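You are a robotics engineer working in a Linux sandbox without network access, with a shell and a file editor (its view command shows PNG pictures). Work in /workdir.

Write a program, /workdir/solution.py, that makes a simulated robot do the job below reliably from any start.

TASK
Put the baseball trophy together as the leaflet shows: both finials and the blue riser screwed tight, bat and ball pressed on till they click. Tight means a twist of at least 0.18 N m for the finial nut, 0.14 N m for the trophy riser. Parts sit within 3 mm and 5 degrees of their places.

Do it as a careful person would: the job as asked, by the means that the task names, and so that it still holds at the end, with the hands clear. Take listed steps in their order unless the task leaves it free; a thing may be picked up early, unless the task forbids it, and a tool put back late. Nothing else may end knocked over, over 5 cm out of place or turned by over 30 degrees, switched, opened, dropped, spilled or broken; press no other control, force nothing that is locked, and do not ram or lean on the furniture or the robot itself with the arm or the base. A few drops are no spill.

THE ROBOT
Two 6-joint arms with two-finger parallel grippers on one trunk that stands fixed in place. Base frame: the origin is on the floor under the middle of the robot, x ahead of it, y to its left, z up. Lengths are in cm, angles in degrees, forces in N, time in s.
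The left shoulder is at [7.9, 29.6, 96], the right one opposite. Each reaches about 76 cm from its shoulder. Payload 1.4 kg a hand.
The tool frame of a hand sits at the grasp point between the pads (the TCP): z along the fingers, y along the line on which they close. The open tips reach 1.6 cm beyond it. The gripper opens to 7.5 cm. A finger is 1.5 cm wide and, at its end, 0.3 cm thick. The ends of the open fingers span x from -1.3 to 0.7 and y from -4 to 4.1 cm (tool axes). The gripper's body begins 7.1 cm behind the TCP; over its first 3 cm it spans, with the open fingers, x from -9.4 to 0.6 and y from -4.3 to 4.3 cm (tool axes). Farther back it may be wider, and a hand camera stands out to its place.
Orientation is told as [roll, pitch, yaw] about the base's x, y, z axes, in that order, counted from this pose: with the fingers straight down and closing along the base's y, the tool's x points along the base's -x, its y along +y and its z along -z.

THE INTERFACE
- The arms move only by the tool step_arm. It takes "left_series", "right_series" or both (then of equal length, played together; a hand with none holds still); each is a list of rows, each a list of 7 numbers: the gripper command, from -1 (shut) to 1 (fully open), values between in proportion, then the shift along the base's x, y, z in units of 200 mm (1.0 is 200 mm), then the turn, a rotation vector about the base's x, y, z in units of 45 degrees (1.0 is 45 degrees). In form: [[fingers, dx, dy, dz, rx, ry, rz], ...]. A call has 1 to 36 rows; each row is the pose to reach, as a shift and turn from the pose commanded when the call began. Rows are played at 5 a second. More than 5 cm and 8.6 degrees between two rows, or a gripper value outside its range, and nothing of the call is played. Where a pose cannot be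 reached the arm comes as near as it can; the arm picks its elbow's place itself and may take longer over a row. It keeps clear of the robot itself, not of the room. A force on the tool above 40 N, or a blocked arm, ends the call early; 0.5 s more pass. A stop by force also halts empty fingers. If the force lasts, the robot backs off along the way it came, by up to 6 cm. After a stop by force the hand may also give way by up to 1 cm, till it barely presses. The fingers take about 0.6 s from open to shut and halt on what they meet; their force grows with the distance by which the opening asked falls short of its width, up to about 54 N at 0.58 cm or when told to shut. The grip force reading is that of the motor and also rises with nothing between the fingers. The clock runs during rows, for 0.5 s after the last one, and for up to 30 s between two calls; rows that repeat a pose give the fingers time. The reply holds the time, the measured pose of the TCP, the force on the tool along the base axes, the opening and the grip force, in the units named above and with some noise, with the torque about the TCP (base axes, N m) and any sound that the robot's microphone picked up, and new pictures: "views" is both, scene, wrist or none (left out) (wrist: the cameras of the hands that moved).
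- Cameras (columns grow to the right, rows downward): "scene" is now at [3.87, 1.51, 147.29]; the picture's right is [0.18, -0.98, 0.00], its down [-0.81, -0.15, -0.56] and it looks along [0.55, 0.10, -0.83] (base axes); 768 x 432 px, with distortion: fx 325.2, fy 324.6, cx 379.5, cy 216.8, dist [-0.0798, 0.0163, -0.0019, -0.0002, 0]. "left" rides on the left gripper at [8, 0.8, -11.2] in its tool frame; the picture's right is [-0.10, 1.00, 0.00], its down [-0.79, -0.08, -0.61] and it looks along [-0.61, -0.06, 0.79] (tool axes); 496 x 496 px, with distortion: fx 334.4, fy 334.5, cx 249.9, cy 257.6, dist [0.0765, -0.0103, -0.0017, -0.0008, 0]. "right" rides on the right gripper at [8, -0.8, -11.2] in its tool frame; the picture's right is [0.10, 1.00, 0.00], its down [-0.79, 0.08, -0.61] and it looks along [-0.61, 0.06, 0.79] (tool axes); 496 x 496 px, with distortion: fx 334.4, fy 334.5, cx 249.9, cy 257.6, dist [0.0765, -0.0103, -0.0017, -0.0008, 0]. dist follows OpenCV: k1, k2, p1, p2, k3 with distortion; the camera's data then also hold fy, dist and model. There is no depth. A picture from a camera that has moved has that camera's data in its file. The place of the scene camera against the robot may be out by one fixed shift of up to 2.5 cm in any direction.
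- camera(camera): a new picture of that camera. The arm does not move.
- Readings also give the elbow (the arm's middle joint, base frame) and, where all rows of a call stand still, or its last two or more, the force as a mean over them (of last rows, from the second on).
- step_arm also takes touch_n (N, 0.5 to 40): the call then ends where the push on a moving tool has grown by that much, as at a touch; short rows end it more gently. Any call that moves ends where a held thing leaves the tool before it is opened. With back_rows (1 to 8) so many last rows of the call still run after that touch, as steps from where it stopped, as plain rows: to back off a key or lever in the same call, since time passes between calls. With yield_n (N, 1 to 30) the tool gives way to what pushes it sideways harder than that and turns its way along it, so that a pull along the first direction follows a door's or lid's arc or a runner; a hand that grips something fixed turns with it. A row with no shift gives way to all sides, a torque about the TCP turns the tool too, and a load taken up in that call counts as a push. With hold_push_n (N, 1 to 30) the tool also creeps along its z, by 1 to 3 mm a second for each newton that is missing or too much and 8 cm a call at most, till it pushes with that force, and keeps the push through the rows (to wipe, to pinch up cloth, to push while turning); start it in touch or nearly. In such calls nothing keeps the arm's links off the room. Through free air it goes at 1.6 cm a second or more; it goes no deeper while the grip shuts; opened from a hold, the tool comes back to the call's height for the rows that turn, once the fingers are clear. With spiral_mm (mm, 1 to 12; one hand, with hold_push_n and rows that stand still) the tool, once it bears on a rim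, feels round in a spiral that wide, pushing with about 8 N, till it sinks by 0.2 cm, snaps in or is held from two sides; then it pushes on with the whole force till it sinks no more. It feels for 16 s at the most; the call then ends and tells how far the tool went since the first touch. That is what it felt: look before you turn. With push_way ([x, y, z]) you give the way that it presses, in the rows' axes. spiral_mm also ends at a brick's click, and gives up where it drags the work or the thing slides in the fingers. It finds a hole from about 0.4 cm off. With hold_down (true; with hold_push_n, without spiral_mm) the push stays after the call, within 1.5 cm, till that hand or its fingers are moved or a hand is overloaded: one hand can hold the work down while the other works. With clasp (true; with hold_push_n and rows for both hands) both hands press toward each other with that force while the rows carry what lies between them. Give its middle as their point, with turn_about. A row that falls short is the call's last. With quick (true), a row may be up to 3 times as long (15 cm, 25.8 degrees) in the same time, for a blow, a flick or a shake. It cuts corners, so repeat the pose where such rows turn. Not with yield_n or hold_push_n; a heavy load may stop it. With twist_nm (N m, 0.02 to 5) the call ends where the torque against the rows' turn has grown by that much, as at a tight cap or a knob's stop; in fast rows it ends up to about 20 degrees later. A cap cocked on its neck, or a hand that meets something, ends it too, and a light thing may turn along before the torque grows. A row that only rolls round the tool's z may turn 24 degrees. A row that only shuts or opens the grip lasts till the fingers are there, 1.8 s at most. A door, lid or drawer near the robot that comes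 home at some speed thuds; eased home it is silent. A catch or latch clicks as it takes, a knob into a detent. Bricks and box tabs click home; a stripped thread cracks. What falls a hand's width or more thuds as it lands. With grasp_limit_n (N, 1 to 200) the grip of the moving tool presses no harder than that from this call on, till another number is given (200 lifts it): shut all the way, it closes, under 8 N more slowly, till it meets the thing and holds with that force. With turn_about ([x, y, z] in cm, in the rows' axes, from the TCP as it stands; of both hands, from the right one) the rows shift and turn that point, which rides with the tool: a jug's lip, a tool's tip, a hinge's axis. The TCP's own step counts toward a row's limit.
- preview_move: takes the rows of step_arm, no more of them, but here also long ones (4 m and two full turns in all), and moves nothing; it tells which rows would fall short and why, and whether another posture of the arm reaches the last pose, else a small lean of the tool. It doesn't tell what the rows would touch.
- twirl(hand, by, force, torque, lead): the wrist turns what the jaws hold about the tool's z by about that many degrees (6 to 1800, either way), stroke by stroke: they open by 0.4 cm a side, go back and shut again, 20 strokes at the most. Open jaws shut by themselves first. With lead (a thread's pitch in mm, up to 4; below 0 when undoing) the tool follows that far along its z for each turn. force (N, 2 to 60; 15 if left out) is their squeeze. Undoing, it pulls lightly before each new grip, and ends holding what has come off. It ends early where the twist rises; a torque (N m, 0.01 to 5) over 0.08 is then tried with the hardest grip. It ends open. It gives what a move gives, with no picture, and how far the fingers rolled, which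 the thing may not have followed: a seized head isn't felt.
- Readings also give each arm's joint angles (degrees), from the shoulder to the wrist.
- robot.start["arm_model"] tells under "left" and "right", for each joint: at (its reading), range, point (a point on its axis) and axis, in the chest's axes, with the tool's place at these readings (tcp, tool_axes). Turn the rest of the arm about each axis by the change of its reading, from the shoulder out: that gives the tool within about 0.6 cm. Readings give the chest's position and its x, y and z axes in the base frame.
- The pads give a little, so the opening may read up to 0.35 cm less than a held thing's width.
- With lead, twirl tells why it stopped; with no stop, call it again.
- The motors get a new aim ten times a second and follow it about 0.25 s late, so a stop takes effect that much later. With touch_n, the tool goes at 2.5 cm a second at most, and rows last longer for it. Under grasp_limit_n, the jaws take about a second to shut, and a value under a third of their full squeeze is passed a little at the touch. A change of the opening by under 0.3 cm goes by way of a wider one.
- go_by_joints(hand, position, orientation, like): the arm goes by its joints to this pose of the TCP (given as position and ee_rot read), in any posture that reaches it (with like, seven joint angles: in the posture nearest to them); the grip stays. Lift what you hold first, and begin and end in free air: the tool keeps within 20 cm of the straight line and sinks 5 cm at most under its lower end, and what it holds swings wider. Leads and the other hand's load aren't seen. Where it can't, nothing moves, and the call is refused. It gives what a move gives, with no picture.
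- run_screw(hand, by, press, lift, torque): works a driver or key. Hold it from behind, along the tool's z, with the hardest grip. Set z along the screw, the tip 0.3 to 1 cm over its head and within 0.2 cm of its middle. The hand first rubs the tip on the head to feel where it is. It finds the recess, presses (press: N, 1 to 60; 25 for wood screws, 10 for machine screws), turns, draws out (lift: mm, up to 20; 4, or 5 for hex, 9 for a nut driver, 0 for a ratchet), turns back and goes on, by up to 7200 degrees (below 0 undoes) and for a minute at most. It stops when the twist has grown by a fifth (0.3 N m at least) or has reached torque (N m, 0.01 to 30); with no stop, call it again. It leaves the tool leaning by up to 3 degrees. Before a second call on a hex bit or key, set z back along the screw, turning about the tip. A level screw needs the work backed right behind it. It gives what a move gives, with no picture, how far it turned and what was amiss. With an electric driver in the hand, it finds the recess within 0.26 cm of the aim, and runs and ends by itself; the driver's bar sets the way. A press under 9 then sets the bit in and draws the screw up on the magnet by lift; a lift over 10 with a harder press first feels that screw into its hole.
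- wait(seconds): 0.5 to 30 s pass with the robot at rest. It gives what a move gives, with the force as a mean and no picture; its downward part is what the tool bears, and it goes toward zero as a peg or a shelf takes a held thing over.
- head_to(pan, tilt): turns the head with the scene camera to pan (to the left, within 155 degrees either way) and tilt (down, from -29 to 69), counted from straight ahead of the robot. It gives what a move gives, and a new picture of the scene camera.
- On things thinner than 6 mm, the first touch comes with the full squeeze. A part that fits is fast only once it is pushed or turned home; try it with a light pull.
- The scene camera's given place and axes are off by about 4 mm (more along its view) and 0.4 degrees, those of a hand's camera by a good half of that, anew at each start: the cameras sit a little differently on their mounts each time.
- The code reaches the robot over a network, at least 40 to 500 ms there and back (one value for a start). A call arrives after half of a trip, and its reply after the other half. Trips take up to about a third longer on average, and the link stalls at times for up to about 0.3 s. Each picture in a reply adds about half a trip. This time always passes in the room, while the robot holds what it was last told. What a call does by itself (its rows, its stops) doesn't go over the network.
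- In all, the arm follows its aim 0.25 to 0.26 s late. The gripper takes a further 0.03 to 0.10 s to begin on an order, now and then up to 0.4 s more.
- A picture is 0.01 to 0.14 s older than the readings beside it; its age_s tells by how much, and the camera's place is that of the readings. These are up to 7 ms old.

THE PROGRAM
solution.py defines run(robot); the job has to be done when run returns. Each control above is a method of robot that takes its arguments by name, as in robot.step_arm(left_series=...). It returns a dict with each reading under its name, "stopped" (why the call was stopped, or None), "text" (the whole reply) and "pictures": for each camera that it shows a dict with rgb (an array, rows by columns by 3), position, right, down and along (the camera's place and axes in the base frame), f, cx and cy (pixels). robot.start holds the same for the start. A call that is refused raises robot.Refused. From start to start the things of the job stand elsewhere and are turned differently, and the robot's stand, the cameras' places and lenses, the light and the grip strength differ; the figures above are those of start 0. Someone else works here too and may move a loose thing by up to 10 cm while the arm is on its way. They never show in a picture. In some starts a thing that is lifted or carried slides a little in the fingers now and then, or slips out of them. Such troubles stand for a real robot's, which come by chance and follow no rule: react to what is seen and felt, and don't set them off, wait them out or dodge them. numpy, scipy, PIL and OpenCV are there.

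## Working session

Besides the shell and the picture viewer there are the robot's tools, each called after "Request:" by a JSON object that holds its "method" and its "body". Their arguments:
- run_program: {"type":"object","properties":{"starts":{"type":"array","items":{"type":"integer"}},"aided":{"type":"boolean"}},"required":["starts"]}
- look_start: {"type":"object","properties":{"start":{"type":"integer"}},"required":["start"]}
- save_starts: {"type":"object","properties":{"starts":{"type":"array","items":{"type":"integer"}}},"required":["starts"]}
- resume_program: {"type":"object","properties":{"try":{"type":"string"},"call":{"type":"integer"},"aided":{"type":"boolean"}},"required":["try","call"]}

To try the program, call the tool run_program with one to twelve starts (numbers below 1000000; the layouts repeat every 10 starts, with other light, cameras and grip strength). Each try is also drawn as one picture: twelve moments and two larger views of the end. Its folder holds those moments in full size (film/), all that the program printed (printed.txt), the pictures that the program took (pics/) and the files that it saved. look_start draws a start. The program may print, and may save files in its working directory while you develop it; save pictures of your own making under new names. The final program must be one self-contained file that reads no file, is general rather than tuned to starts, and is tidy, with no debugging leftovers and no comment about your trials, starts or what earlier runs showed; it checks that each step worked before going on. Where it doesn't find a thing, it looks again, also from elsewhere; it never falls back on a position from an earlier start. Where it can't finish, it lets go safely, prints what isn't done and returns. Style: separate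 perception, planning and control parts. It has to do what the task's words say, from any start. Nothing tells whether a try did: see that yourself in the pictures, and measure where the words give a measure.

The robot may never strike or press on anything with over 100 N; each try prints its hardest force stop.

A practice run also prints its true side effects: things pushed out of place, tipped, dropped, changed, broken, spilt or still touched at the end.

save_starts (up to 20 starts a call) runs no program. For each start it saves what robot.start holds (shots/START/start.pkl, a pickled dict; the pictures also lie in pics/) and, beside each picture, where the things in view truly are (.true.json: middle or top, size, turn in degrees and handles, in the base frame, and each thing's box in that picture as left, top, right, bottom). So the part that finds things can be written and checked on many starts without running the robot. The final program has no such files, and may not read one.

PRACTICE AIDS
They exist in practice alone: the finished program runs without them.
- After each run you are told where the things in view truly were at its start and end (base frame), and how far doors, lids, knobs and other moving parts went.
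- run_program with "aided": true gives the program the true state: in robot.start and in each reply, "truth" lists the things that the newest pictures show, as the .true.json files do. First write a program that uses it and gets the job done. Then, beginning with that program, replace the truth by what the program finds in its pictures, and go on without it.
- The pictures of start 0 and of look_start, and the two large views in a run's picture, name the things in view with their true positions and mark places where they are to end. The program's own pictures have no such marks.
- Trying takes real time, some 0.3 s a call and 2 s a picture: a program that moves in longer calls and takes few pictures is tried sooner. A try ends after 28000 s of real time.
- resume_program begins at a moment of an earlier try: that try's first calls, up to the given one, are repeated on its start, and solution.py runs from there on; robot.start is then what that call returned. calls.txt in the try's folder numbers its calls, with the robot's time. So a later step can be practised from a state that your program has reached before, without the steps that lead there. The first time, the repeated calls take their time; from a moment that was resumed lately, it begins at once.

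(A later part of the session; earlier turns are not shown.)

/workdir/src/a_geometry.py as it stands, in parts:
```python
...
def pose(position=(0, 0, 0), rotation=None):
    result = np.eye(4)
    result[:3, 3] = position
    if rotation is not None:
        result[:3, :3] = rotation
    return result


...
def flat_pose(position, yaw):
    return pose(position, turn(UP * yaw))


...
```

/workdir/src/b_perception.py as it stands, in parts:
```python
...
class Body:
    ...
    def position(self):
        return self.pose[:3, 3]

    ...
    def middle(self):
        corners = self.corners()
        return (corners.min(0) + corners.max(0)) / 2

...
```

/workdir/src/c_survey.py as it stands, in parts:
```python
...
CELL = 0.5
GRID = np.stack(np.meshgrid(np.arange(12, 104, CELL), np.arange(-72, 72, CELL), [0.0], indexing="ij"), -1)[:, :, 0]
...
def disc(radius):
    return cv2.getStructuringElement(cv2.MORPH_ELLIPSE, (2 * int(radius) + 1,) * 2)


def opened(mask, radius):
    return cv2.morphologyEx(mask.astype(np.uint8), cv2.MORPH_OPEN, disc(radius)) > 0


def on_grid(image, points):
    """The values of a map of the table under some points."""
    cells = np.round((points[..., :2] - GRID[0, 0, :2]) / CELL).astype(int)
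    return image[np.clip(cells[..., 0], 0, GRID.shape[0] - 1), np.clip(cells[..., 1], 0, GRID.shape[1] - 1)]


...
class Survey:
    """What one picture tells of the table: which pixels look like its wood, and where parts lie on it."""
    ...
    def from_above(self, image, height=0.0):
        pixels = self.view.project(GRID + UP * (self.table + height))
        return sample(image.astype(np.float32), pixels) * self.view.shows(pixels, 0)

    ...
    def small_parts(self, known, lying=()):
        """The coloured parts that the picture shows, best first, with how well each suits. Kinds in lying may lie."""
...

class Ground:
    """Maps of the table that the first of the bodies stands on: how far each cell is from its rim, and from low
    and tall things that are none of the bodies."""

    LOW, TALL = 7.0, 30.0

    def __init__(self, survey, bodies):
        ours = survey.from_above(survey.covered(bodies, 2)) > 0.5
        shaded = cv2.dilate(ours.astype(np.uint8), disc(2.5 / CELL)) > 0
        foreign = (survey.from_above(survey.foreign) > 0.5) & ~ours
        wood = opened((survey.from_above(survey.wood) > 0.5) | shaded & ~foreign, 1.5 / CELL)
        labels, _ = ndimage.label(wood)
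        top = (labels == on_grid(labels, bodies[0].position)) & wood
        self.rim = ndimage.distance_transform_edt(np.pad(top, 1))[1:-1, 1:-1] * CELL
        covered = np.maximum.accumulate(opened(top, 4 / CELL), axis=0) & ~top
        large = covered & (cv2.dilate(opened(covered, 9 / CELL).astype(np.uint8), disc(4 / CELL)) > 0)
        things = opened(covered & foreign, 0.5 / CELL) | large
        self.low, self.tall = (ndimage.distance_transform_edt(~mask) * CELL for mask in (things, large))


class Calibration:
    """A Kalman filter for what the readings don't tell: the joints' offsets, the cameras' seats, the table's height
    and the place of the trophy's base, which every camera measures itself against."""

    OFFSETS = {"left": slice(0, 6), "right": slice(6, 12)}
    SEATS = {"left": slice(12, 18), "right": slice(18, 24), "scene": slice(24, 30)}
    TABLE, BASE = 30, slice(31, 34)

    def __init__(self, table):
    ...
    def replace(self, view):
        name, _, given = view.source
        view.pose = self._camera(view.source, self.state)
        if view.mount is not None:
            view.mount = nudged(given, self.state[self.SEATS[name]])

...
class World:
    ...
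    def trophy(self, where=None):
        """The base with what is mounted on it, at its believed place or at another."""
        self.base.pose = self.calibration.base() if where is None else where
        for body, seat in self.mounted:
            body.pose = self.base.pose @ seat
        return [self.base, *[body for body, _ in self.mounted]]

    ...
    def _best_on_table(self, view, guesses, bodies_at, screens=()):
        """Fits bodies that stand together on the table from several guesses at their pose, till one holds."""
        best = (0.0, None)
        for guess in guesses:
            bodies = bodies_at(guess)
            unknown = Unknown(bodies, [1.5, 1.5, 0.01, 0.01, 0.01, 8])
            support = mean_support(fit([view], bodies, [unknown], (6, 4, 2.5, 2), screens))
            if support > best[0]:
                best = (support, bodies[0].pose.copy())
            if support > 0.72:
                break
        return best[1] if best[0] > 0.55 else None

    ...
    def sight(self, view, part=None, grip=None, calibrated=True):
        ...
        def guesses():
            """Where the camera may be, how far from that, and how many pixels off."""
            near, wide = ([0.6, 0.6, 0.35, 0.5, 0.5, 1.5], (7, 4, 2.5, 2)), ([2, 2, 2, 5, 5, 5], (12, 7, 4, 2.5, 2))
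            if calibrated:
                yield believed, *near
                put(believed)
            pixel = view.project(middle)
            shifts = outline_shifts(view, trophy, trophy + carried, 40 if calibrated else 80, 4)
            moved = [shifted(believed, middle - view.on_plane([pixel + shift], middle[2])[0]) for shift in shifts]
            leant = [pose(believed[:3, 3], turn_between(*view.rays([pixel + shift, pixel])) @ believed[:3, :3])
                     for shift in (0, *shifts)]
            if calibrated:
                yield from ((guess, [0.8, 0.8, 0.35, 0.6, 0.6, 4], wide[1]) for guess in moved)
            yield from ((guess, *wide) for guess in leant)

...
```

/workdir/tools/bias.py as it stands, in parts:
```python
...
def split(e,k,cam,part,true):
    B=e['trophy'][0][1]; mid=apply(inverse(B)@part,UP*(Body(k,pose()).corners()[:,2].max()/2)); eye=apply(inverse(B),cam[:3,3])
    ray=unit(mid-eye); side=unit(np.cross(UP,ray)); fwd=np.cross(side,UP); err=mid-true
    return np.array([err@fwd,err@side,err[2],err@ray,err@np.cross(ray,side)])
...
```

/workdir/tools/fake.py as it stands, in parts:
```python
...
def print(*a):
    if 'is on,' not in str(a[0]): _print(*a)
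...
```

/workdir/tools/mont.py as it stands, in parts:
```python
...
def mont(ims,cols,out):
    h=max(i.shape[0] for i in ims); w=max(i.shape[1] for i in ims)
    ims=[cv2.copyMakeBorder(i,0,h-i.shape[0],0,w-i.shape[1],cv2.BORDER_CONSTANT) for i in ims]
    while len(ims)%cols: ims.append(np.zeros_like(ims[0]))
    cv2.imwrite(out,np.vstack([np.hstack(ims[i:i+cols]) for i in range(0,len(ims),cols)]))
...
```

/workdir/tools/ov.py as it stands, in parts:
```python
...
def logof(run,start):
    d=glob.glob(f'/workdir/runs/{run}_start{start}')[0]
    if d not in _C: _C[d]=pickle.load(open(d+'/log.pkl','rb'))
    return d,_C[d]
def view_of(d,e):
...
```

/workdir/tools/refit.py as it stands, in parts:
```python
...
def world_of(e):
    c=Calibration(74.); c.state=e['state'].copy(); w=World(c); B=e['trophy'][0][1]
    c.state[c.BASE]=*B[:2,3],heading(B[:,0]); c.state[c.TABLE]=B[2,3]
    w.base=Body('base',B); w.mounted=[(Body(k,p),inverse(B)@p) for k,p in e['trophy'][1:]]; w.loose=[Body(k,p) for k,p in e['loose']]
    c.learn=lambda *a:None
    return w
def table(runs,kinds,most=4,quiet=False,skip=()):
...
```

View /workdir/view/a.png

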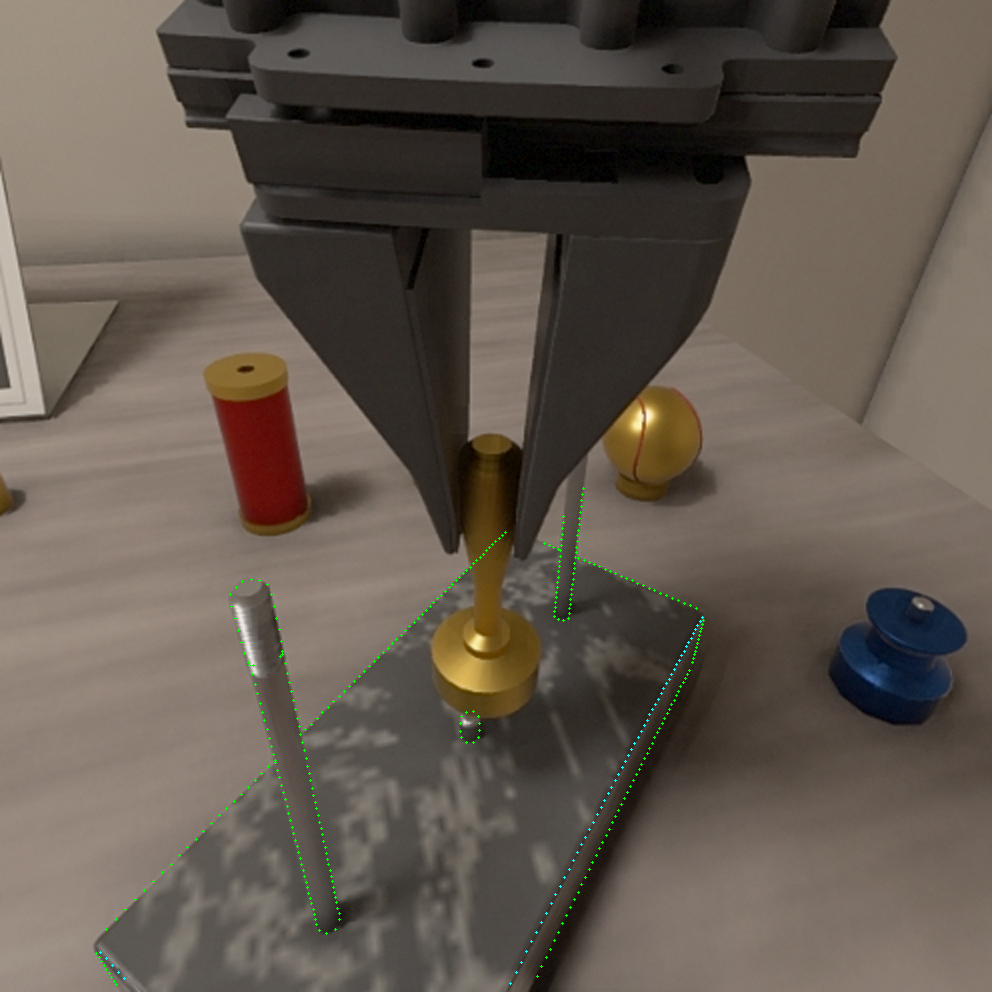

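```bash
cd /workdir && python3 - <<'EOF'
p='src/c_survey.py'; s=open(p).read()
s=s.replace('''            if calibrated:
                yield from ((guess, [0.8, 0.8, 0.35, 0.6, 0.6, 4], wide[1]) for guess in moved)
''','''            swung = [flat_pose(middle, yaw) @ pose(-middle) @ believed for yaw in (4, -4)]
            if calibrated:
                yield from ((guess, [0.8, 0.8, 0.35, 0.6, 0.6, 4], wide[1]) for guess in swung + moved)
''')
s=s.replace('''            if support > best[0]:
                best = (support, view.pose.copy(), camera)
            if support > 0.68:
                break''','''            if support > best[0] + 0.02:
                best = (support, view.pose.copy(), camera)
            if support > 0.75:
                break''')
open(p,'w').write(s)
EOF
timeout 400 python3 tools/refit.py 023 bat 3 | sed -n 3p; cat tools/ti.py; cat tools/fake.py; grep -h "stock" runs/023_start3[1345]/trace.txt | grep -E "\[ ?(7[0-9]|6[01])\. -(1[89]|2[0-9]|35)\.\]" | cut -c1-200
```

```text
('bat', '32', 1) 3 [ 0.02  0.07  0.05 -0.01 -0.02  1.    0.15 -0.11  0.86  0.86  2.    0.98] sd [0.19 0.11 0.05]
exec(open('/workdir/tools/dev.py').read())
fs=[(s,sorted(glob.glob(f'/workdir/runs/021_start{s}/pics/*scene.png'))[-1]) for s in (20,21,22,23,25,26,27,28)]+[(s,f'/workdir/shots/{s}/pics/000_scene.png') for s in (4,9,24,29)]
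if len(sys.argv)>1: fs=[(s,f'/workdir/shots/{s}/pics/000_scene.png') for s in range(20)]
ims=[]
for s,f in fs:
    t=time.time(); v=load(f); T=true_bodies(s)
    cal=Calibration(75.); W=World(cal); cal.place(v,'scene')
    wanted=[st.kind for st in LEAFLET]
    try: W.take_in(v,wanted)
    except Trouble as e: print(s,e); continue
    def err(b):
        c=min([x for x in T if x.kind==b.kind],key=lambda x:np.linalg.norm(x.position-b.position)); return np.linalg.norm((c.position-b.position)[:2])
    miss=list(wanted)
    for b in W.loose: miss.remove(b.kind)
    print(s,f'{time.time()-t:.1f}s table {W.table():.1f} base {err(W.trophy()[0]):.1f}',' '.join(f'{b.kind[:3]}{"" if b.upright() else "L"} {err(b):.1f}' for b in W.loose),'MISS' if miss else '',miss or '')
    S=Survey(v,W.table()); G=W.ground
    im=np.dstack([S.from_above(v.rgb[...,c]) for c in (2,1,0)]); m=im.copy(); m[G.rim>0,1]+=60; m[G.low==0]=(0,0,255); m[G.tall==0]=(255,0,0)
    ims.append(np.clip(np.vstack([m,im])[::-1,::-1],0,255).astype(np.uint8))
mont(ims[:12],6,'/workdir/view/a.png')
"""dry run of the job's logic on a kinematic robot with true perception"""
exec(open('/workdir/tools/dev.py').read())
import os
L=int(sys.argv[1]); VERB=len(sys.argv)>2
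PIC={s%10:sorted(glob.glob(f'/workdir/runs/021_start{s}/pics/*scene.png'))[-1] for s in (20,21,22,23,25,26,27,28)}
PIC[9]='/workdir/shots/9/pics/000_scene.png'; PIC[4]='/workdir/shots/24/pics/000_scene.png'
for f in glob.glob('/workdir/tools/parked/*.png'): PIC[int(os.path.basename(f)[0])]=f
T=true_bodies(L); BASE=[b for b in T if b.kind=='base'][0]
v=load(PIC[L]); cal=Calibration(74.); W0=World(cal); cal.place(v,'scene'); W0.take_in(v,[st.kind for st in LEAFLET])
v.pose=shifted(v.pose,BASE.position-W0.trophy()[0].position); GROUND=Ground(Survey(v,74.),[BASE]+[b for b in T if b is not BASE]); EYE=v.pose[:3,3]
MOUNTED=[]
class Fake:
    class Refused(Exception): pass
    def __init__(s):
        st=pickle.load(open(f'/workdir/shots/{L}/start.pkl','rb')); s.clock=0; s.q={}; s.cmd={}; s.w={}; s.held={}; s.turned=0; s.calls=0; s.pics=0; s.worst=(9,'')
        for side in SIDES:
            t=pose(st[side+'_position'],Rotation.from_euler('xyz',st[side+'_ee_rot'],degrees=True).as_matrix()@FINGERS_DOWN)
            s.q[side]=KINEMATICS[side].joints(t); s.cmd[side]=t; s.w[side]=7.5; s.held[side]=None
        s.start=s.reply()
    def tool(s,side): return KINEMATICS[side].forward(s.q[side])
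    def reply(s,stopped=None,text=''):
        r=dict(clock=s.clock,stopped=stopped,text=text,pictures={k:None for k in ('left','right','scene')})
        for side in SIDES:
            t=s.tool(side); r[side+'_position']=list(t[:3,3]); r[side+'_ee_rot']=list(Rotation.from_matrix(t[:3,:3]@FINGERS_DOWN).as_euler('xyz',degrees=True))
            r[side+'_grip_width']=s.w[side]; r[side+'_moment']=[0,0,max(0,s.turned-2400)*.016 if s.held[side] else 0]; r[side+'_joint angles']=list(np.insert(s.q[side],2,0))
        return r
    def head_to(s,pan,tilt): s.clock+=2; s.pics+=1; return s.reply()
    def step_arm(s,left_series=None,right_series=None,**o):
        side='left' if left_series else 'right'; rows=np.array(left_series or right_series); K=KINEMATICS[side]; c0=s.cmd[side]; s.calls+=1
        assert 1<=len(rows)<=36; prev=np.zeros(7); text=''; stopped=None; s.clock+=1.0+.2*len(rows); s.pics+=o.get('views','none')!='none'
        if 'spiral_mm' in o:
            b,g=s.held[side]; base_z=(inverse(BASE.pose)@b.pose)[2,3]; st=LEAFLET[len(MOUNTED)]
            d=min(8.3,base_z-st.seat[2]-(.65 if st.twist else 0)); s.cmd[side]=shifted(s.tool(side),-UP*d); s.q[side]=K.joints(s.cmd[side]); b.pose=s.tool(side)@g; s.clock+=10
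            return s.reply()
        for r in rows:
            k=3 if o.get('quick') else 1
            if np.linalg.norm(r[1:4]-prev[1:4])*20>5*k or np.linalg.norm(turn_of(turn(r[4:]*45)@turn(prev[4:]*45).T))>8.6*k: raise s.Refused('row too long')
            prev=r; c=nudged(c0,np.r_[r[1:4]*20,r[4:]*45]); q=K.joints(c)
            if q is None or K.margin(c)<0: text='out of reach'; print('   !! out of reach',side,c[:3,3],q); break
            s.cmd[side]=c; p=Arm.play(q); old=s.tool(side); s.q[side]=np.clip(s.q[side],q-p,q+p); t=s.tool(side); want=(r[0]+1)*3.75
            if s.held[side] and want>s.w[side]+.2:
                b,g=s.held[side]; s.held[side]=None
                if b is not BASE and b not in MOUNTED:
                    st=LEAFLET[len(MOUNTED)]; loc=inverse(BASE.pose)@b.pose
                    if np.linalg.norm(loc[:3,3]-st.seat)<1.2: b.pose=BASE.pose@flat_pose(st.seat,heading(loc[:,0])); MOUNTED.append(b); s.turned=0
                    else:
                        if abs(b.position[2]-74)>.7: print('   !! dropped',b.kind,b.position)
                        b.pose=flat_pose([*b.position[:2],74],heading(b.pose[:,0]))
            if not s.held[side]:
                s.w[side]=want
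                if want<.1:
                    pad=apply(t,PAD); b=min(T,key=lambda b:b.clearance(pad[None])[0]+.01*np.linalg.norm(b.middle()-pad))
                    if b.clearance(pad[None])[0]<.3:
                        s.held[side]=(b,inverse(t)@b.pose); s.w[side]=GRIPS[b.kind].width
                        if b.kind=='slab' and np.linalg.norm((pad-b.position)[:2])>4: s.w[side]=5.1
            else:
                b,g=s.held[side]
                if b in MOUNTED:
                    s.turned-=difference(t,old)[5]
                    if s.turned>2400 and 'twist_nm' in o: stopped='twist'; break
                elif b is BASE or s.w[side]==5.1: b.pose=shifted(b.pose,difference(t,old)[:3]*[1,1,0])
                else:
                    b.pose=t@g; st=LEAFLET[len(MOUNTED)]; loc=inverse(BASE.pose)@b.pose
                    if np.linalg.norm(loc[:3,3]-st.seat)<.5 and b.kind in('bat','ball'): text='heard: snap'
            pts=apply(t,hand_points(s.w[side])); hb=s.held[side][0] if s.held[side] else None
            for b in T:
                if b is not hb:
                    d=b.clearance(pts).min()
                    if d<.05 and not(b.kind=='riser' and b in MOUNTED and hb is None) and np.linalg.norm((apply(t,PAD)-b.position)[:2])>1: s.hits.add((b.kind,len(MOUNTED),hb.kind if hb else None))
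                    if hb is not None and hb not in MOUNTED and b is not BASE and b not in MOUNTED and min(b.clearance(hb.corners()).min(),hb.clearance(b.corners()).min())<.05: s.hits.add((b.kind,len(MOUNTED),'by '+hb.kind))
            if pts[:,2].min()<73.8: s.hits.add(('table',len(MOUNTED),hb.kind if hb else None))
            if on_grid(GROUND.tall,pts).min()==0: s.hits.add(('tall',len(MOUNTED)))
            if on_grid(GROUND.low,pts[pts[:,2]<79]).min(initial=1)==0: s.hits.add(('low',len(MOUNTED)))
        return s.reply(stopped,text)
R=Fake(); R.hits=set()
class FV:
    def __init__(s,p,tool=None,opening=None): s.t=tool; s.mount=tool
View=FV; Calibration.place=lambda *a:None
def take_in(W,view,wanted):
    W.base=W.base or Body('base',pose()); W.calibration.state[30]=74; W.calibration.loosen_base(0,0,BASE.pose); W.ground=GROUND; W.eye=EYE
    W.loose=[Body(b.kind,b.pose.copy()) for b in T if b is not BASE and b not in MOUNTED]
def sight(W,view,part=None,grip=None,reach=40): W.calibration.loosen_base(0,0,BASE.pose); W.trophy(); return inverse(BASE.pose)@view.t
World.take_in=take_in; World.sight=sight; World.locate=lambda *a,**k:None; World.gap_under=lambda *a:0.
World.measure_grip=lambda W,view,part,grip:[h[1] for h in R.held.values() if h][0]
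def wrap(cls,name,fmt):
    f=getattr(cls,name)
    def g(s,*a,**k):
        t=time.process_time(); r=f(s,*a,**k); dt=time.process_time()-t; m=fmt(s,a,r)
        if m and (cls is not Planner or VERB or dt>2): print(f'  {R.clock:5.0f} {name} {m}'+(f' [{dt:.1f}s]' if cls is Planner else ''))
        return r
    setattr(cls,name,g)
wrap(Hand,'pick',lambda s,a,r:f'{s.side} {a[0].part.kind} {a[0].part.position[:2].round()} lean {a[0].lean} ease {a[0].ease:.1f}')
wrap(Hand,'put_down',lambda s,a,r:f'{s.world.loose[-1].position[:2].round()}')
wrap(Hand,'slide',lambda s,a,r:f'{s.side} {a[0].hold.part.kind} by {a[0].shift[:2].round()} to {a[0].hold.part.position[:2].round()} lean {a[0].hold.lean}')
for n in ('station','slide','relay','direct_hold'): wrap(Planner,n,lambda s,a,r:str(r)[:50] if isinstance(r,tuple) and isinstance(r[0],str) else 'ok' if r else 'none')
_print=print
def print(*a):
    if 'is on,' not in str(a[0]): _print(*a)
Job.MOST_ACTIONS=int(os.environ.get('N',24)); t=time.process_time(); print('=== layout',L); J=Job(R); J.run()
print(f'  clock {R.clock:.0f} calls {R.calls} pics {R.pics} cpu {time.process_time()-t:.0f} hits {R.hits}')

if J.done<8: print('base',BASE.position[:2],heading(BASE.pose[:,0]),[(b.kind,b.position[:2].round()) for b in T if b not in MOUNTED])
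  11   39.2   stock table 74.12 base [ 36.72 -12.56] 45 e[2.48 0.66] [0.82, 0.3, 0.86] sla[58. 13.]e[2.37 0.65] bal[ 59. -33.]e[2.52 0.4 ] fin[ 74. -22.]e[-18.53  -0.12] bat[30.  4.]e[2.28 0.77] ris[3
  33   92.4   stock table 74.13 base [ 36.84 -12.6 ] 45 e[2.36 0.7 ] [0.79, 0.86] sla[58. 13.]e[2.27 0.65] fin[ 74. -22.]e[-18.65  -0.1 ] bal[ 59. -33.]e[2.46 0.4 ] ris[39.  8.]e[1.81 0.73] col[45. 18
  56  158.9   stock table 74.33 base [ 36.92 -12.58] 45 e[2.28 0.68] [0.82, 0.86] sla[58. 13.]e[2.23 0.64] bal[ 59. -33.]e[2.41 0.38] fin[ 74. -22.]e[-18.65  -0.12] ris[39.  8.]e[2.01 0.75] col[45. 18
  63  182.9   stock table 74.33 base [ 36.92 -12.58] 45 e[2.28 0.68] [0.82, 0.86] sla[58. 13.]e[2.23 0.64] fin[ 74. -22.]e[-18.67  -0.13] bal[ 59. -33.]e[2.4  0.37] ris[39.  8.]e[2.01 0.75] col[45. 18
  70  206.3   stock table 74.33 base [ 36.92 -12.58] 45 e[2.28 0.68] [0.83, 0.86] sla[58. 13.]e[2.23 0.64] fin[ 74. -22.]e[-18.66  -0.12] bal[ 59. -33.]e[2.4  0.38] ris[39.  8.]e[1.77 0.73] col[45. 18
  77  229.6   stock table 74.33 base [ 36.92 -12.58] 45 e[2.28 0.68] [0.82, 0.86] sla[58. 13.]e[2.23 0.64] bal[ 59. -33.]e[2.4  0.38] fin[ 74. -22.]e[-18.66  -0.12] ris[39.  8.]e[2.02 0.74] col[45. 18
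  93  229.6   stock table 73.64 base [ 41.24 -18.09] 37 e[ 0.36 -0.01] [0.81, 0.82, 0.88] sla[65. 26.]e[ 0.25 -0.13] bal[ 58. -23.]e[0.31 0.01] fin[ 75. -18.]e[-30.69 -19.08] bat[ 48. -45.]e[0.19 0.06
 107  260.9   stock table 73.52 base [ 41.74 -18.92] 36 e[-0.14  0.62] [0.8, 0.88] sla[66. 26.]e[-0.01 -0.01] bal[ 58. -23.]e[0.04 0.16] fin[ 75. -18.]e[-30.97 -18.92] bat[ 49. -45.]e[-0.07  0.25] fin
 119  288.9   stock table 73.51 base [ 41.66 -19.  ] 36 e[-0.16  0.6 ] [0.79, 0.88] sla[66. 26.]e[-0.02 -0.02] bal[ 58. -23.]e[0.05 0.16] fin[ 75. -18.]e[-30.98 -18.93] bat[ 49. -45.]e[-0.08  0.24] fi
 132  318.6   stock table 73.51 base [ 41.68 -18.97] 35 e[-0.18  0.57] [0.78, 0.88] sla[66. 26.]e[-0.02 -0.03] bal[ 58. -23.]e[0.01 0.13] fin[ 75. -18.]e[-30.98 -18.93] bat[ 49. -45.]e[-0.13  0.27] fi
 145  348.5   stock table 73.51 base [ 41.73 -18.97] 35 e[-0.23  0.47] [0.79, 0.88] sla[66. 26.]e[-0.03 -0.03] bal[ 58. -23.]e[0.   0.13] fin[ 75. -18.]e[-30.98 -18.94] bat[ 49. -45.]e[-0.09  0.23] fi
 159  380.7   stock table 73.52 base [ 41.75 -19.11] 35 e[-0.15  0.61] [0.79, 0.88] sla[66. 26.]e[-0.03 -0.03] bal[ 58. -23.]e[0.01 0.12] fin[ 76. -18.]e[-31.03 -18.93] bat[ 49. -45.]e[-0.12  0.24] fi
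 172  410.5   stock table 73.52 base [ 41.81 -19.05] 35 e[-0.21  0.55] [0.81, 0.88] sla[66. 26.]e[-0.04 -0.03] bal[ 58. -23.]e[0.   0.14] fin[ 76. -18.]e[-31.04 -18.94] bat[ 49. -45.]e[-0.11  0.22] fi
 186  442.7   stock table 73.53 base [ 41.75 -19.01] 35 e[-0.15  0.51] [0.79, 0.88] sla[66. 26.]e[-0.04 -0.03] bal[ 58. -23.]e[-0.01  0.11] fin[ 76. -18.]e[-31.02 -18.94] bat[ 49. -45.]e[-0.12  0.24] 
 198  470.7   stock table 73.53 base [ 41.69 -19.2 ] 35 e[-0.19  0.6 ] [0.8, 0.88] sla[66. 26.]e[-0.04 -0.04] bal[ 58. -23.]e[0.02 0.13] fin[ 76. -18.]e[-31.02 -18.95] bat[ 49. -45.]e[-0.09  0.21] fin
 211  500.7   stock table 73.53 base [ 41.69 -19.24] 35 e[-0.19  0.64] [0.8, 0.88] sla[66. 26.]e[-0.04 -0.04] bal[ 58. -23.]e[0.   0.13] fin[ 76. -18.]e[-31.01 -18.95] bat[ 49. -45.]e[-0.1   0.19] fin
 223  528.5   stock table 73.54 base [ 41.72 -19.2 ] 35 e[-0.22  0.6 ] [0.8, 0.88] sla[66. 26.]e[-0.05 -0.04] bal[ 58. -23.]e[-0.03  0.15] fin[ 76. -18.]e[-31.01 -18.95] bat[ 49. -45.]e[-0.13  0.24] f
 235  556.3   stock table 73.54 base [ 41.67 -19.39] 35 e[-0.27  0.59] [0.81, 0.88] sla[66. 26.]e[-0.05 -0.04] bal[ 58. -23.]e[-0.01  0.13] fin[ 76. -18.]e[-31.05 -18.95] bat[ 49. -45.]e[-0.13  0.22] 
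 249  588.8   stock table 73.54 base [ 41.66 -19.36] 34 e[-0.26  0.56] [0.83, 0.88] sla[66. 26.]e[-0.05 -0.04] bal[ 58. -23.]e[-0.02  0.14] fin[ 76. -18.]e[-31.02 -18.97] fin[ 39. -46.]e[-0.05  0.25] 
 261  616.5   stock table 73.55 base [ 41.55 -19.63] 34 e[-0.25  0.53] [0.8, 0.88] sla[66. 26.]e[-0.06 -0.05] bal[ 58. -23.]e[-0.02  0.13] fin[ 76. -18.]e[-31.05 -18.96] bat[ 49. -45.]e[-0.13  0.2 ] f
 273  644.3   stock table 73.55 base [ 41.54 -19.61] 34 e[-0.24  0.51] [0.81, 0.88] sla[66. 26.]e[-0.06 -0.05] bal[ 58. -23.]e[-0.02  0.12] fin[ 76. -18.]e[-31.05 -18.95] bat[ 49. -45.]e[-0.13  0.2 ] 
 287  676.8   stock table 73.55 base [ 41.55 -19.61] 34 e[-0.25  0.51] [0.79, 0.88] sla[66. 26.]e[-0.06 -0.05] bal[ 58. -23.]e[-0.06  0.12] fin[ 76. -18.]e[-31.05 -18.95] bat[ 49. -45.]e[-0.14  0.2 ] 
 301  709.0   stock table 73.56 base [ 41.61 -19.6 ] 34 e[-0.21  0.6 ] [0.8, 0.88] sla[66. 26.]e[-0.06 -0.05] bal[ 58. -23.]e[-0.03  0.11] fin[ 76. -18.]e[-31.06 -18.96] bat[ 49. -45.]e[-0.13  0.21] f
 314  739.0   stock table 73.56 base [ 41.66 -19.62] 34 e[-0.26  0.62] [0.78, 0.88] sla[66. 26.]e[-0.07 -0.05] bal[ 58. -23.]e[-0.07  0.13] fin[ 76. -18.]e[-31.06 -18.97] bat[ 49. -45.]e[-0.16  0.21] 
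 328  771.3   stock table 73.56 base [ 41.66 -19.6 ] 34 e[-0.26  0.6 ] [0.78, 0.88] sla[66. 26.]e[-0.07 -0.05] bal[ 58. -23.]e[-0.02  0.12] fin[ 76. -18.]e[-31.05 -18.97] bat[ 49. -45.]e[-0.14  0.18] 
 340  799.2   stock table 73.56 base [ 41.7  -19.58] 34 e[-0.3   0.58] [0.79, 0.88] sla[66. 26.]e[-0.07 -0.06] bal[ 58. -23.]e[-0.06  0.12] fin[ 76. -18.]e[-31.07 -18.97] bat[ 49. -45.]e[-0.16  0.21] 
 352  826.8   stock table 73.56 base [ 41.73 -19.64] 34 e[-0.33  0.64] [0.81, 0.88] sla[66. 26.]e[-0.08 -0.06] bal[ 58. -23.]e[-0.04  0.11] fin[ 76. -18.]e[-31.04 -18.96] bat[ 49. -45.]e[-0.16  0.22] 
 366  859.1   stock table 73.56 base [ 41.76 -19.64] 34 e[-0.36  0.64] [0.82, 0.88] sla[66. 26.]e[-0.08 -0.06] bal[ 58. -23.]e[-0.05  0.1 ] fin[ 76. -18.]e[-31.06 -18.97] bat[ 49. -45.]e[-0.17  0.19] 
 378  886.8   stock table 73.57 base [ 41.78 -19.63] 34 e[-0.38  0.63] [0.8, 0.88] sla[66. 26.]e[-0.09 -0.06] bal[ 58. -23.]e[-0.07  0.11] fin[ 76. -18.]e[-31.05 -18.99] bat[ 49. -45.]e[-0.17  0.2 ] f
 390  914.5   stock table 73.57 base [ 41.78 -19.59] 34 e[-0.38  0.59] [0.81, 0.88] sla[66. 26.]e[-0.09 -0.07] bal[ 58. -23.]e[-0.06  0.09] fin[ 76. -18.]e[-31.07 -18.98] bat[ 49. -45.]e[-0.16  0.17] 
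 403  944.2   stock table 73.57 base [ 41.8  -19.61] 34 e[-0.4   0.61] [0.81, 0.88] sla[66. 26.]e[-0.09 -0.07] bal[ 58. -23.]e[-0.06  0.11] fin[ 76. -18.]e[-31.06 -18.97] bat[ 49. -45.]e[-0.19  0.2 ] 
 416  974.2   stock table 73.57 base [ 41.8  -19.62] 34 e[-0.3   0.62] [0.81, 0.88] sla[66. 26.]e[-0.09 -0.07] bal[ 58. -23.]e[-0.08  0.09] fin[ 76. -18.]e[-31.07 -18.98] bat[ 49. -45.]e[-0.18  0.2 ] 
 429 1003.9   stock table 73.58 base [ 41.87 -19.63] 34 e[-0.37  0.63] [0.8, 0.88] sla[66. 26.]e[-0.1  -0.07] bal[ 58. -23.]e[-0.08  0.1 ] fin[ 76. -18.]e[-31.1  -18.97] bat[ 49. -45.]e[-0.19  0.2 ] f
 442 1033.8   stock table 73.58 base [ 41.89 -19.64] 34 e[-0.39  0.64] [0.79, 0.88] sla[66. 26.]e[-0.1  -0.07] bal[ 58. -23.]e[-0.1   0.09] fin[ 76. -18.]e[-31.1  -19.25] bat[ 49. -45.]e[-0.2  0.2] fi
 455 1063.7   stock table 73.58 base [ 41.94 -19.58] 34 e[-0.44  0.58] [0.82, 0.88] sla[66. 26.]e[-0.1  -0.07] bal[ 58. -23.]e[-0.08  0.11] fin[ 76. -18.]e[-31.09 -18.98] bat[ 49. -45.]e[-0.19  0.18] 
 468 1093.8   stock table 73.59 base [ 41.95 -19.59] 34 e[-0.45  0.59] [0.82, 0.88] sla[66. 26.]e[-0.1  -0.07] bal[ 58. -23.]e[-0.09  0.09] fin[ 76. -18.]e[-31.11 -18.98] bat[ 49. -45.]e[-0.19  0.18] 
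 480 1121.5   stock table 73.59 base [ 41.92 -19.56] 34 e[-0.42  0.56] [0.82, 0.88] sla[66. 26.]e[-0.1  -0.07] bal[ 58. -23.]e[-0.09  0.09] fin[ 76. -18.]e[-31.12 -18.97] bat[ 49. -45.]e[-0.23  0.21] 
 492 1149.2   stock table 73.59 base [ 41.82 -19.85] 34 e[-0.52  0.65] [0.81, 0.88] sla[66. 26.]e[-0.11 -0.07] bal[ 58. -23.]e[-0.09  0.09] fin[ 76. -18.]e[-31.09 -19.  ] bat[ 49. -45.]e[-0.2   0.19] 
 504 1177.0   stock table 73.59 base [ 41.79 -19.83] 34 e[-0.39  0.63] [0.81, 0.88] sla[66. 26.]e[-0.11 -0.07] bal[ 58. -23.]e[-0.09  0.09] fin[ 76. -18.]e[-31.09 -18.99] bat[ 49. -45.]e[-0.2   0.18] 
 516 1204.7   stock table 73.60 base [ 41.84 -19.83] 34 e[-0.44  0.63] [0.81, 0.88] sla[66. 26.]e[-0.11 -0.07] bal[ 58. -23.]e[-0.09  0.1 ] fin[ 76. -18.]e[-31.1  -18.99] bat[ 49. -45.]e[-0.22  0.18] 
 529 1234.7   stock table 73.60 base [ 41.84 -19.84] 34 e[-0.44  0.64] [0.83, 0.88] sla[66. 26.]e[-0.11 -0.08] bal[ 58. -23.]e[-0.09  0.09] fin[ 76. -18.]e[-31.1  -19.26] bat[ 49. -45.]e[-0.22  0.21] 
 541 1262.2   stock table 73.61 base [ 41.87 -19.82] 34 e[-0.47  0.62] [0.8, 0.88] sla[66. 26.]e[-0.11 -0.08] bal[ 58. -23.]e[-0.1   0.07] fin[ 76. -18.]e[-31.14 -18.98] bat[ 49. -45.]e[-0.21  0.19] f
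 555 1294.7   stock table 73.61 base [ 41.89 -19.78] 34 e[-0.49  0.58] [0.82, 0.88] sla[66. 26.]e[-0.11 -0.08] bal[ 58. -23.]e[-0.12  0.08] fin[ 76. -18.]e[-31.14 -19.25] bat[ 49. -45.]e[-0.21  0.19] 
 567 1322.3   stock table 73.62 base [ 41.93 -19.86] 34 e[-0.53  0.66] [0.82, 0.88] sla[66. 26.]e[-0.11 -0.08] bal[ 58. -23.]e[-0.13  0.09] fin[ 76. -18.]e[-31.09 -19.  ] bat[ 49. -45.]e[-0.24  0.2 ] 
 580 1352.3   stock table 73.62 base [ 41.95 -19.81] 34 e[-0.55  0.61] [0.81, 0.88] sla[66. 26.]e[-0.12 -0.08] bal[ 58. -23.]e[-0.12  0.11] fin[ 76. -18.]e[-31.11 -18.99] bat[ 49. -45.]e[-0.22  0.18] 
 593 1382.1   stock table 73.62 base [ 41.96 -19.84] 34 e[-0.56  0.64] [0.81, 0.88] sla[66. 26.]e[-0.12 -0.08] bal[ 58. -23.]e[-0.1  0.1] fin[ 76. -18.]e[-31.11 -18.99] bat[ 49. -45.]e[-0.21  0.16] fi
 606 1412.4   stock table 73.62 base [ 41.97 -19.82] 34 e[-0.47  0.72] [0.78, 0.88] sla[66. 26.]e[-0.12 -0.08] bal[ 58. -23.]e[-0.1  0.1] fin[ 76. -18.]e[-31.15 -18.99] bat[ 49. -45.]e[-0.23  0.19] fi
 199  516.0   stock table 73.86 base [ 37.43 -11.35] 43 e[ 0.57 -0.55] [0.77, 0.91] sla[ 35. -46.]e[ 0.65 -0.99] fin[ 61. -35.]e[-28.74  34.59] bal[ 41. -24.]e[ 0.6  -0.65] ris[ 41. -32.]e[ 0.35 -0.56
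 220  577.3   stock table 73.85 base [ 37.41 -11.31] 44 e[ 0.59 -0.59] [0.84] bal[ 41. -24.]e[ 0.6  -0.64] fin[ 61. -35.]e[-28.4   34.53] ris[ 41. -32.]e[ 0.33 -0.53] fin[32. -0.]e[ 0.25 -0.68]
 238  620.6   stock table 73.85 base [ 37.41 -11.31] 44 e[ 0.59 -0.59] [0.84] bal[ 41. -24.]e[ 0.61 -0.64] fin[ 61. -35.]e[-10.14  16.91] ris[ 41. -32.]e[ 0.35 -0.53] fin[ 50. -18.]e[ 0.69 -0.99]
 257  663.8   stock table 73.85 base [ 37.41 -11.31] 44 e[ 0.59 -0.59] [0.84] bal[ 41. -24.]e[ 0.61 -0.64] fin[ 61. -35.]e[-9.7  16.81] ris[ 41. -32.]e[ 0.34 -0.53] fin[ 50. -18.]e[ 0.42 -0.67]
 276  706.8   stock table 73.85 base [ 37.41 -11.31] 44 e[ 0.59 -0.59] [0.84] bal[ 41. -24.]e[ 0.61 -0.63] fin[ 61. -35.]e[-9.74 16.91] ris[ 41. -32.]e[ 0.34 -0.55] fin[ 50. -18.]e[ 0.8  -0.92]
   3    9.7   stock table 74.13 base [37.45 -8.33] 44 e[-0.25  0.73] [0.84, 0.88, 0.91] sla[61. 19.]e[-0.49  0.49] bal[ 47. -30.]e[-0.33  0.74] fin[ 72. -29.]e[-27.27  10.64] fin[ 31. -23.]e[-0.3   0.
  11   38.8   stock table 73.93 base [37.73 -7.99] 44 e[-0.53  0.39] [0.89, 0.91] sla[61. 19.]e[-0.78  0.15] bal[ 47. -29.]e[-0.59  0.41] fin[ 72. -29.]e[-27.58  10.34] fin[ 31. -23.]e[-0.55  0.56] ri
  15   56.2   stock table 73.93 base [37.73 -7.99] 44 e[-0.53  0.39] [0.88, 0.9] sla[61. 19.]e[-0.78  0.15] bal[ 47. -29.]e[-0.59  0.42] fin[ 72. -29.]e[-27.57  10.34] fin[ 36. -21.]e[-0.58  0.43] ris
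  31   98.1   stock table 73.93 base [37.73 -7.99] 44 e[-0.53  0.39] [0.89, 0.91] sla[61. 19.]e[-0.78  0.15] bal[ 47. -29.]e[-0.59  0.42] fin[ 72. -29.]e[-26.26 -10.56] fin[ 47. -40.]e[-0.82  0.67] ri
  44  134.0   stock table 73.82 base [ 37.88 -12.85] 33 e[-0.48  0.55] [0.83, 0.84, 0.91] sla[61. 19.]e[-0.65  0.2 ] bal[ 47. -29.]e[-0.46  0.47] fin[ 72. -29.]e[-26.12 -10.53] fin[ 47. -40.]e[-0.72  
  68  191.8   stock table 73.82 base [ 38.03 -12.77] 33 e[-0.63  0.47] [0.81, 0.91] sla[61. 19.]e[-0.72  0.18] bal[ 47. -29.]e[-0.54  0.45] fin[ 72. -29.]e[-26.17 -10.57] fin[ 47. -40.]e[-0.79  0.69] 
  91  257.2   stock table 73.75 base [ 38.04 -12.94] 33 e[-0.64  0.64] [0.79, 0.91] sla[61. 19.]e[-0.69  0.18] bal[ 47. -29.]e[-0.5   0.45] fin[ 72. -29.]e[-26.16 -10.55] fin[ 47. -40.]e[-0.76  0.69] 
 114  325.6   stock table 73.67 base [ 37.97 -12.83] 33 e[-0.57  0.53] [0.81, 0.91] sla[61. 19.]e[-0.69  0.15] bal[ 47. -29.]e[-0.5   0.42] fin[ 72. -29.]e[-26.14 -10.57] fin[ 47. -40.]e[-0.74  0.67] 
 136  386.9   stock table 73.74 base [ 38.04 -12.96] 33 e[-0.64  0.66] [0.81, 0.98] sla[38.  8.]e[-0.63  0.35] bal[ 47. -29.]e[-0.52  0.52] fin[ 72. -29.]e[-26.21 -10.45] fin[ 46. -19.]e[-0.77  0.55] 
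 170  493.0   stock table 73.76 base [ 37.89 -13.02] 33 e[-0.49  0.72] [0.86] bal[ 47. -29.]e[-0.58  0.53] fin[ 72. -29.]e[-26.23 -10.42] fin[ 47. -40.]e[-0.82  0.78] ris[ 35. -38.]e[-0.64  0.74]
 282  811.8   stock table 73.71 base [ 37.9  -13.06] 33 e[-0.4   0.66] [0.83] bal[ 47. -29.]e[-0.57  0.54] fin[ 72. -29.]e[-27.55  10.48] ris[ 35. -38.]e[-0.62  0.72]
 286  829.3   stock table 73.71 base [ 37.9  -13.06] 33 e[-0.4   0.66] [0.83] bal[ 47. -29.]e[-0.58  0.54] fin[ 75. -29.]e[-30.06  10.7 ] ris[ 35. -38.]e[-0.63  0.73]
```

```bash
cd /workdir && cat > tools/t11.py <<'EOF'
exec(open('/workdir/tools/refit.py').read().split("if 'refit.py'")[0])
ims=[]
for s,n in (('31',11),('33',93),('34',220),('35',282)):
    d,L=logof('023',s); e=[e for e in L['log'] if e['pic']==n][0]; v=view_of(d,e); w=world_of(e); S=Survey(v,w.table()); known=w.trophy()+[b for b in w.loose if b.kind=='slab']
    G=Ground(S,known); P=S.small_parts(known)
    print(s,[(b.kind[:3],b.position[:2].round().tolist(),round(q,2),round(float(on_grid(G.tall,b.middle())),1)) for q,b in P if q>.35])
    im=np.dstack([S.from_above(v.rgb[...,c]) for c in (2,1,0)]); m=im.copy(); m[G.rim>0,1]+=60; m[G.low==0]=(0,0,255); m[G.tall==0]=(255,0,0)
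    for q,b in P:
        if q>.42:
            for x in (m,im): cv2.circle(x,tuple(((b.position[:2]-GRID[0,0,:2])/CELL)[::-1].astype(int).tolist()),5,(0,255,255),1)
    ims.append(cv2.resize(np.clip(np.vstack([m,im])[::-1,::-1],0,255).astype(np.uint8),None,fx=1.3,fy=1.3))
mont(ims,4,'/workdir/view/a.png')
EOF
timeout 200 python3 tools/t11.py
```

```text
31 [('bal', [59.0, -33.0], 0.87, 87.8), ('fin', [74.0, -22.0], 0.86, 74.2), ('ris', [39.0, 8.0], 0.74, 60.5), ('bat', [30.0, 4.0], 0.74, 70.0), ('col', [45.0, 18.0], 0.71, 49.1), ('fin', [47.0, -17.0], 0.69, 76.0), ('col', [44.0, -0.0], 0.68, 63.9), ('fin', [54.0, -23.0], 0.68, 79.7)]
33 [('bal', [58.0, -23.0], 0.89, 86.4), ('fin', [75.0, -18.0], 0.87, 78.4), ('bat', [48.0, -45.0], 0.79, 110.7), ('fin', [38.0, -45.0], 0.78, 114.9), ('fin', [44.0, -37.0], 0.75, 105.2), ('ris', [50.0, -30.0], 0.71, 95.6), ('col', [50.0, 16.0], 0.71, 55.7), ('col', [33.0, 2.0], 0.61, 76.9)]
34 [('bal', [41.0, -24.0], 0.87, 66.1), ('fin', [61.0, -35.0], 0.86, 61.2), ('ris', [41.0, -32.0], 0.72, 71.9), ('fin', [32.0, 0.0], 0.65, 59.9), ('fin', [37.0, 7.0], 0.61, 52.3)]
35 [('bal', [47.0, -29.0], 0.93, 91.5), ('fin', [72.0, -29.0], 0.88, 84.5), ('ris', [35.0, -38.0], 0.81, 104.9), ('fin', [46.0, -19.0], 0.71, 82.5)]
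```

View /workdir/view/a.png

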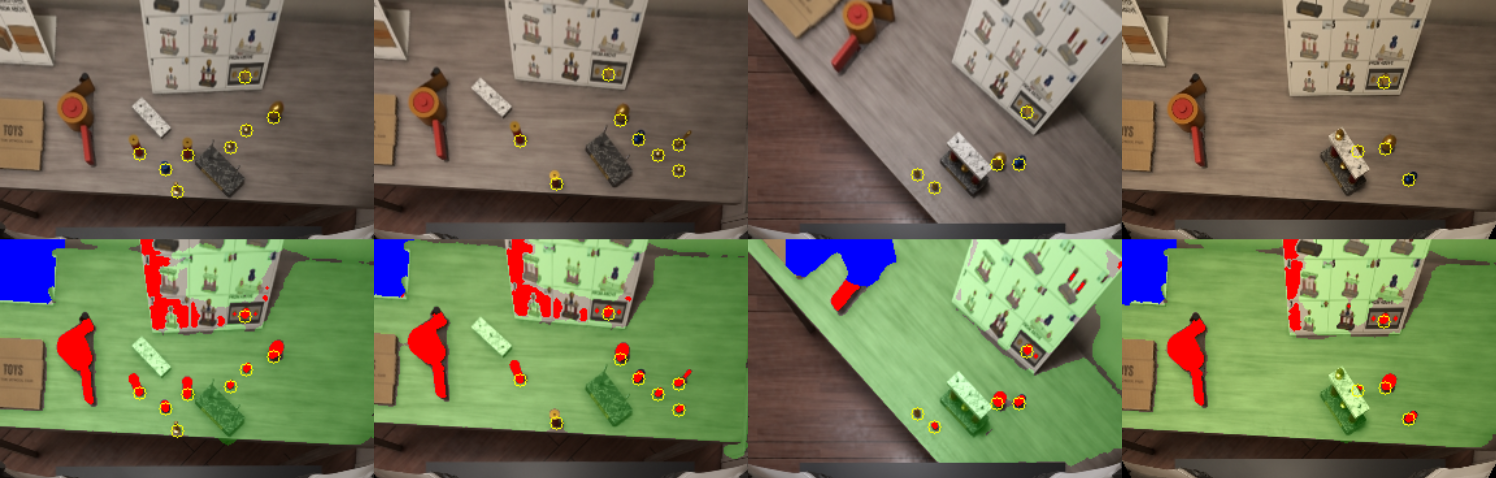

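```bash
cd /workdir && cat > tools/t12.py <<'EOF'
exec(open('/workdir/tools/refit.py').read().split("if 'refit.py'")[0])
ims=[]
for s in range(30,40):
    d,L=logof('023',s); e=[e for e in L['log'] if e['what']=='take_in'][1]; v=view_of(d,e); w=world_of(e); S=Survey(v,w.table())
    g=ndimage.gaussian_gradient_magnitude(v.light,1.0); gg=S.from_above(cv2.dilate(g,disc(1)))
    m=np.zeros((*gg.shape,3),np.uint8); m[...]=np.clip(gg/0.04*255,0,255)[...,None]; m[gg>.022,0]=0
    ims.append(m[::-1,::-1].copy()); print(s,np.percentile(S.from_above(g)[50:110,80:210],[25,50,75]).round(4).tolist(),end=' ')
mont(ims,5,'/workdir/view/a.png')
EOF
timeout 200 python3 tools/t12.py
```

```text
30 [0.0072, 0.0129, 0.027] 31 [0.0075, 0.0142, 0.0261] 32 [0.0078, 0.0146, 0.0321] 33 [0.0073, 0.0139, 0.0283] 34 [0.0085, 0.0185, 0.0559] 35 [0.0072, 0.0135, 0.0265] 36 [0.0086, 0.0159, 0.0347] 37 [0.0079, 0.0152, 0.0422] 38 [0.0072, 0.0132, 0.0287] 39 [0.0091, 0.0165, 0.0454] 
```

View /workdir/view/a.png

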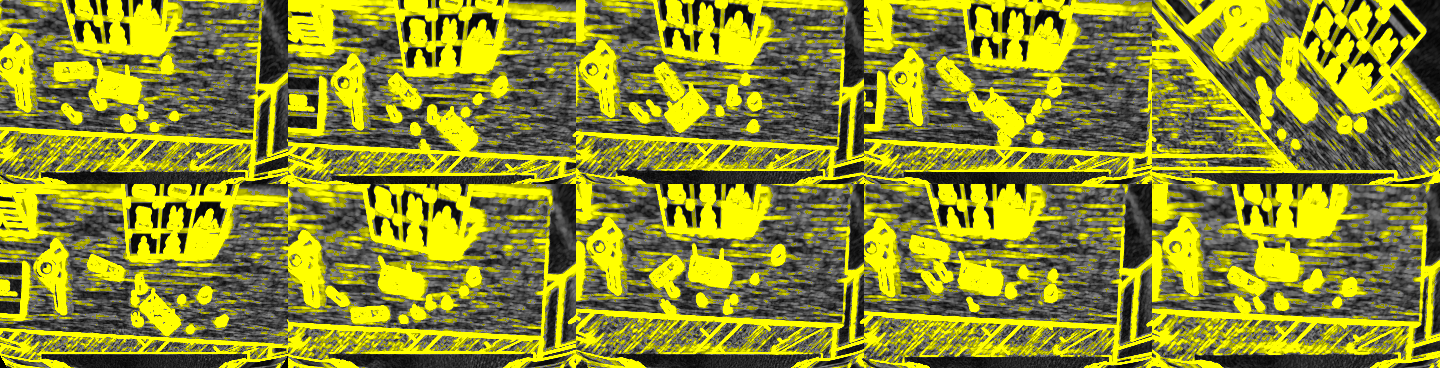

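```bash
cd /workdir && python3 - <<'EOF'
p='src/c_survey.py'; s=open(p).read()
a=s.index('class Ground:'); b=s.index('class Calibration:')
s=s[:a]+'''class Ground:
    """Maps of the table that the first of the bodies stands on: how far each cell is from its rim, and from low
    and tall things that are none of the bodies. Tall things, such as the leaflet, are those that hide much of it."""

    LOW, TALL = 7.0, 30.0

    def __init__(self, survey, bodies):
        ours = survey.from_above(survey.covered(bodies, 2)) > 0.5
        shaded = cv2.dilate(ours.astype(np.uint8), disc(2.5 / CELL)) > 0
        foreign = (survey.from_above(survey.foreign) > 0.5) & ~ours
        slope = survey.from_above(ndimage.gaussian_gradient_magnitude(survey.view.light, 1.0))
        wood = (survey.from_above(survey.wood) > 0.5) & (slope < 0.04)
        wood = opened(wood | shaded & ~foreign, 1.5 / CELL)
        labels, _ = ndimage.label(wood)
        top = (labels == on_grid(labels, bodies[0].position)) & wood
        self.rim = ndimage.distance_transform_edt(np.pad(top, 1))[1:-1, 1:-1] * CELL
        covered = np.maximum.accumulate(opened(top, 4 / CELL), axis=0) & ~top
        large = covered & (cv2.dilate(opened(covered, 9 / CELL).astype(np.uint8), disc(4 / CELL)) > 0)
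        things = opened(covered & foreign, 0.5 / CELL) | large
        self.low, self.tall = (ndimage.distance_transform_edt(~mask) * CELL for mask in (things, large))
        self.within_tall = ndimage.distance_transform_edt(large) * CELL


'''+s[b:]
open(p,'w').write(s)
EOF
cat > tools/t11.py <<'EOF'
exec(open('/workdir/tools/refit.py').read().split("if 'refit.py'")[0])
ims=[]
for s in range(30,40):
    d,L=logof(sys.argv[1],s+int(sys.argv[2])); e=[e for e in L['log'] if e['what']=='take_in' and e['side']=='scene'][int(sys.argv[3])]; v=view_of(d,e); w=world_of(e); S=Survey(v,w.table()); known=w.trophy()+[b for b in w.loose if b.kind=='slab']
    G=Ground(S,known); P=S.small_parts(known)
    print(s,[(b.kind[:3],b.position[:2].round().tolist(),round(q,2),round(float(on_grid(G.within_tall,b.middle())),1)) for q,b in P if q>.35 and on_grid(G.tall,b.middle())<1])
    G=Ground(S,known+[b for q,b in P if q>.42 and on_grid(G.within_tall,b.middle())<3])
    im=np.dstack([S.from_above(v.rgb[...,c]) for c in (2,1,0)]); m=im.copy(); m[G.rim>0,1]+=60; m[G.low==0]=(0,0,255); m[G.tall==0]=(255,0,0)
    ims.append(np.clip(np.vstack([m,im])[::-1,::-1],0,255).astype(np.uint8))
mont(ims,5,'/workdir/view/a.png')
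EOF
timeout 200 python3 tools/t11.py 023 0 1
```

```text
30 []
31 [('fin', [74.0, -22.0], 0.86, 7.0)]
32 [('fin', [79.0, -7.0], 0.87, 6.9)]
33 [('fin', [76.0, -18.0], 0.87, 6.7)]
34 [('fin', [58.0, -28.0], 0.86, 5.3)]
35 [('fin', [72.0, -29.0], 0.88, 6.5)]
36 [('fin', [73.0, -6.0], 0.81, 7.5)]
37 [('fin', [84.0, -9.0], 0.84, 7.5)]
38 []
39 [('fin', [84.0, -9.0], 0.82, 7.6)]
```

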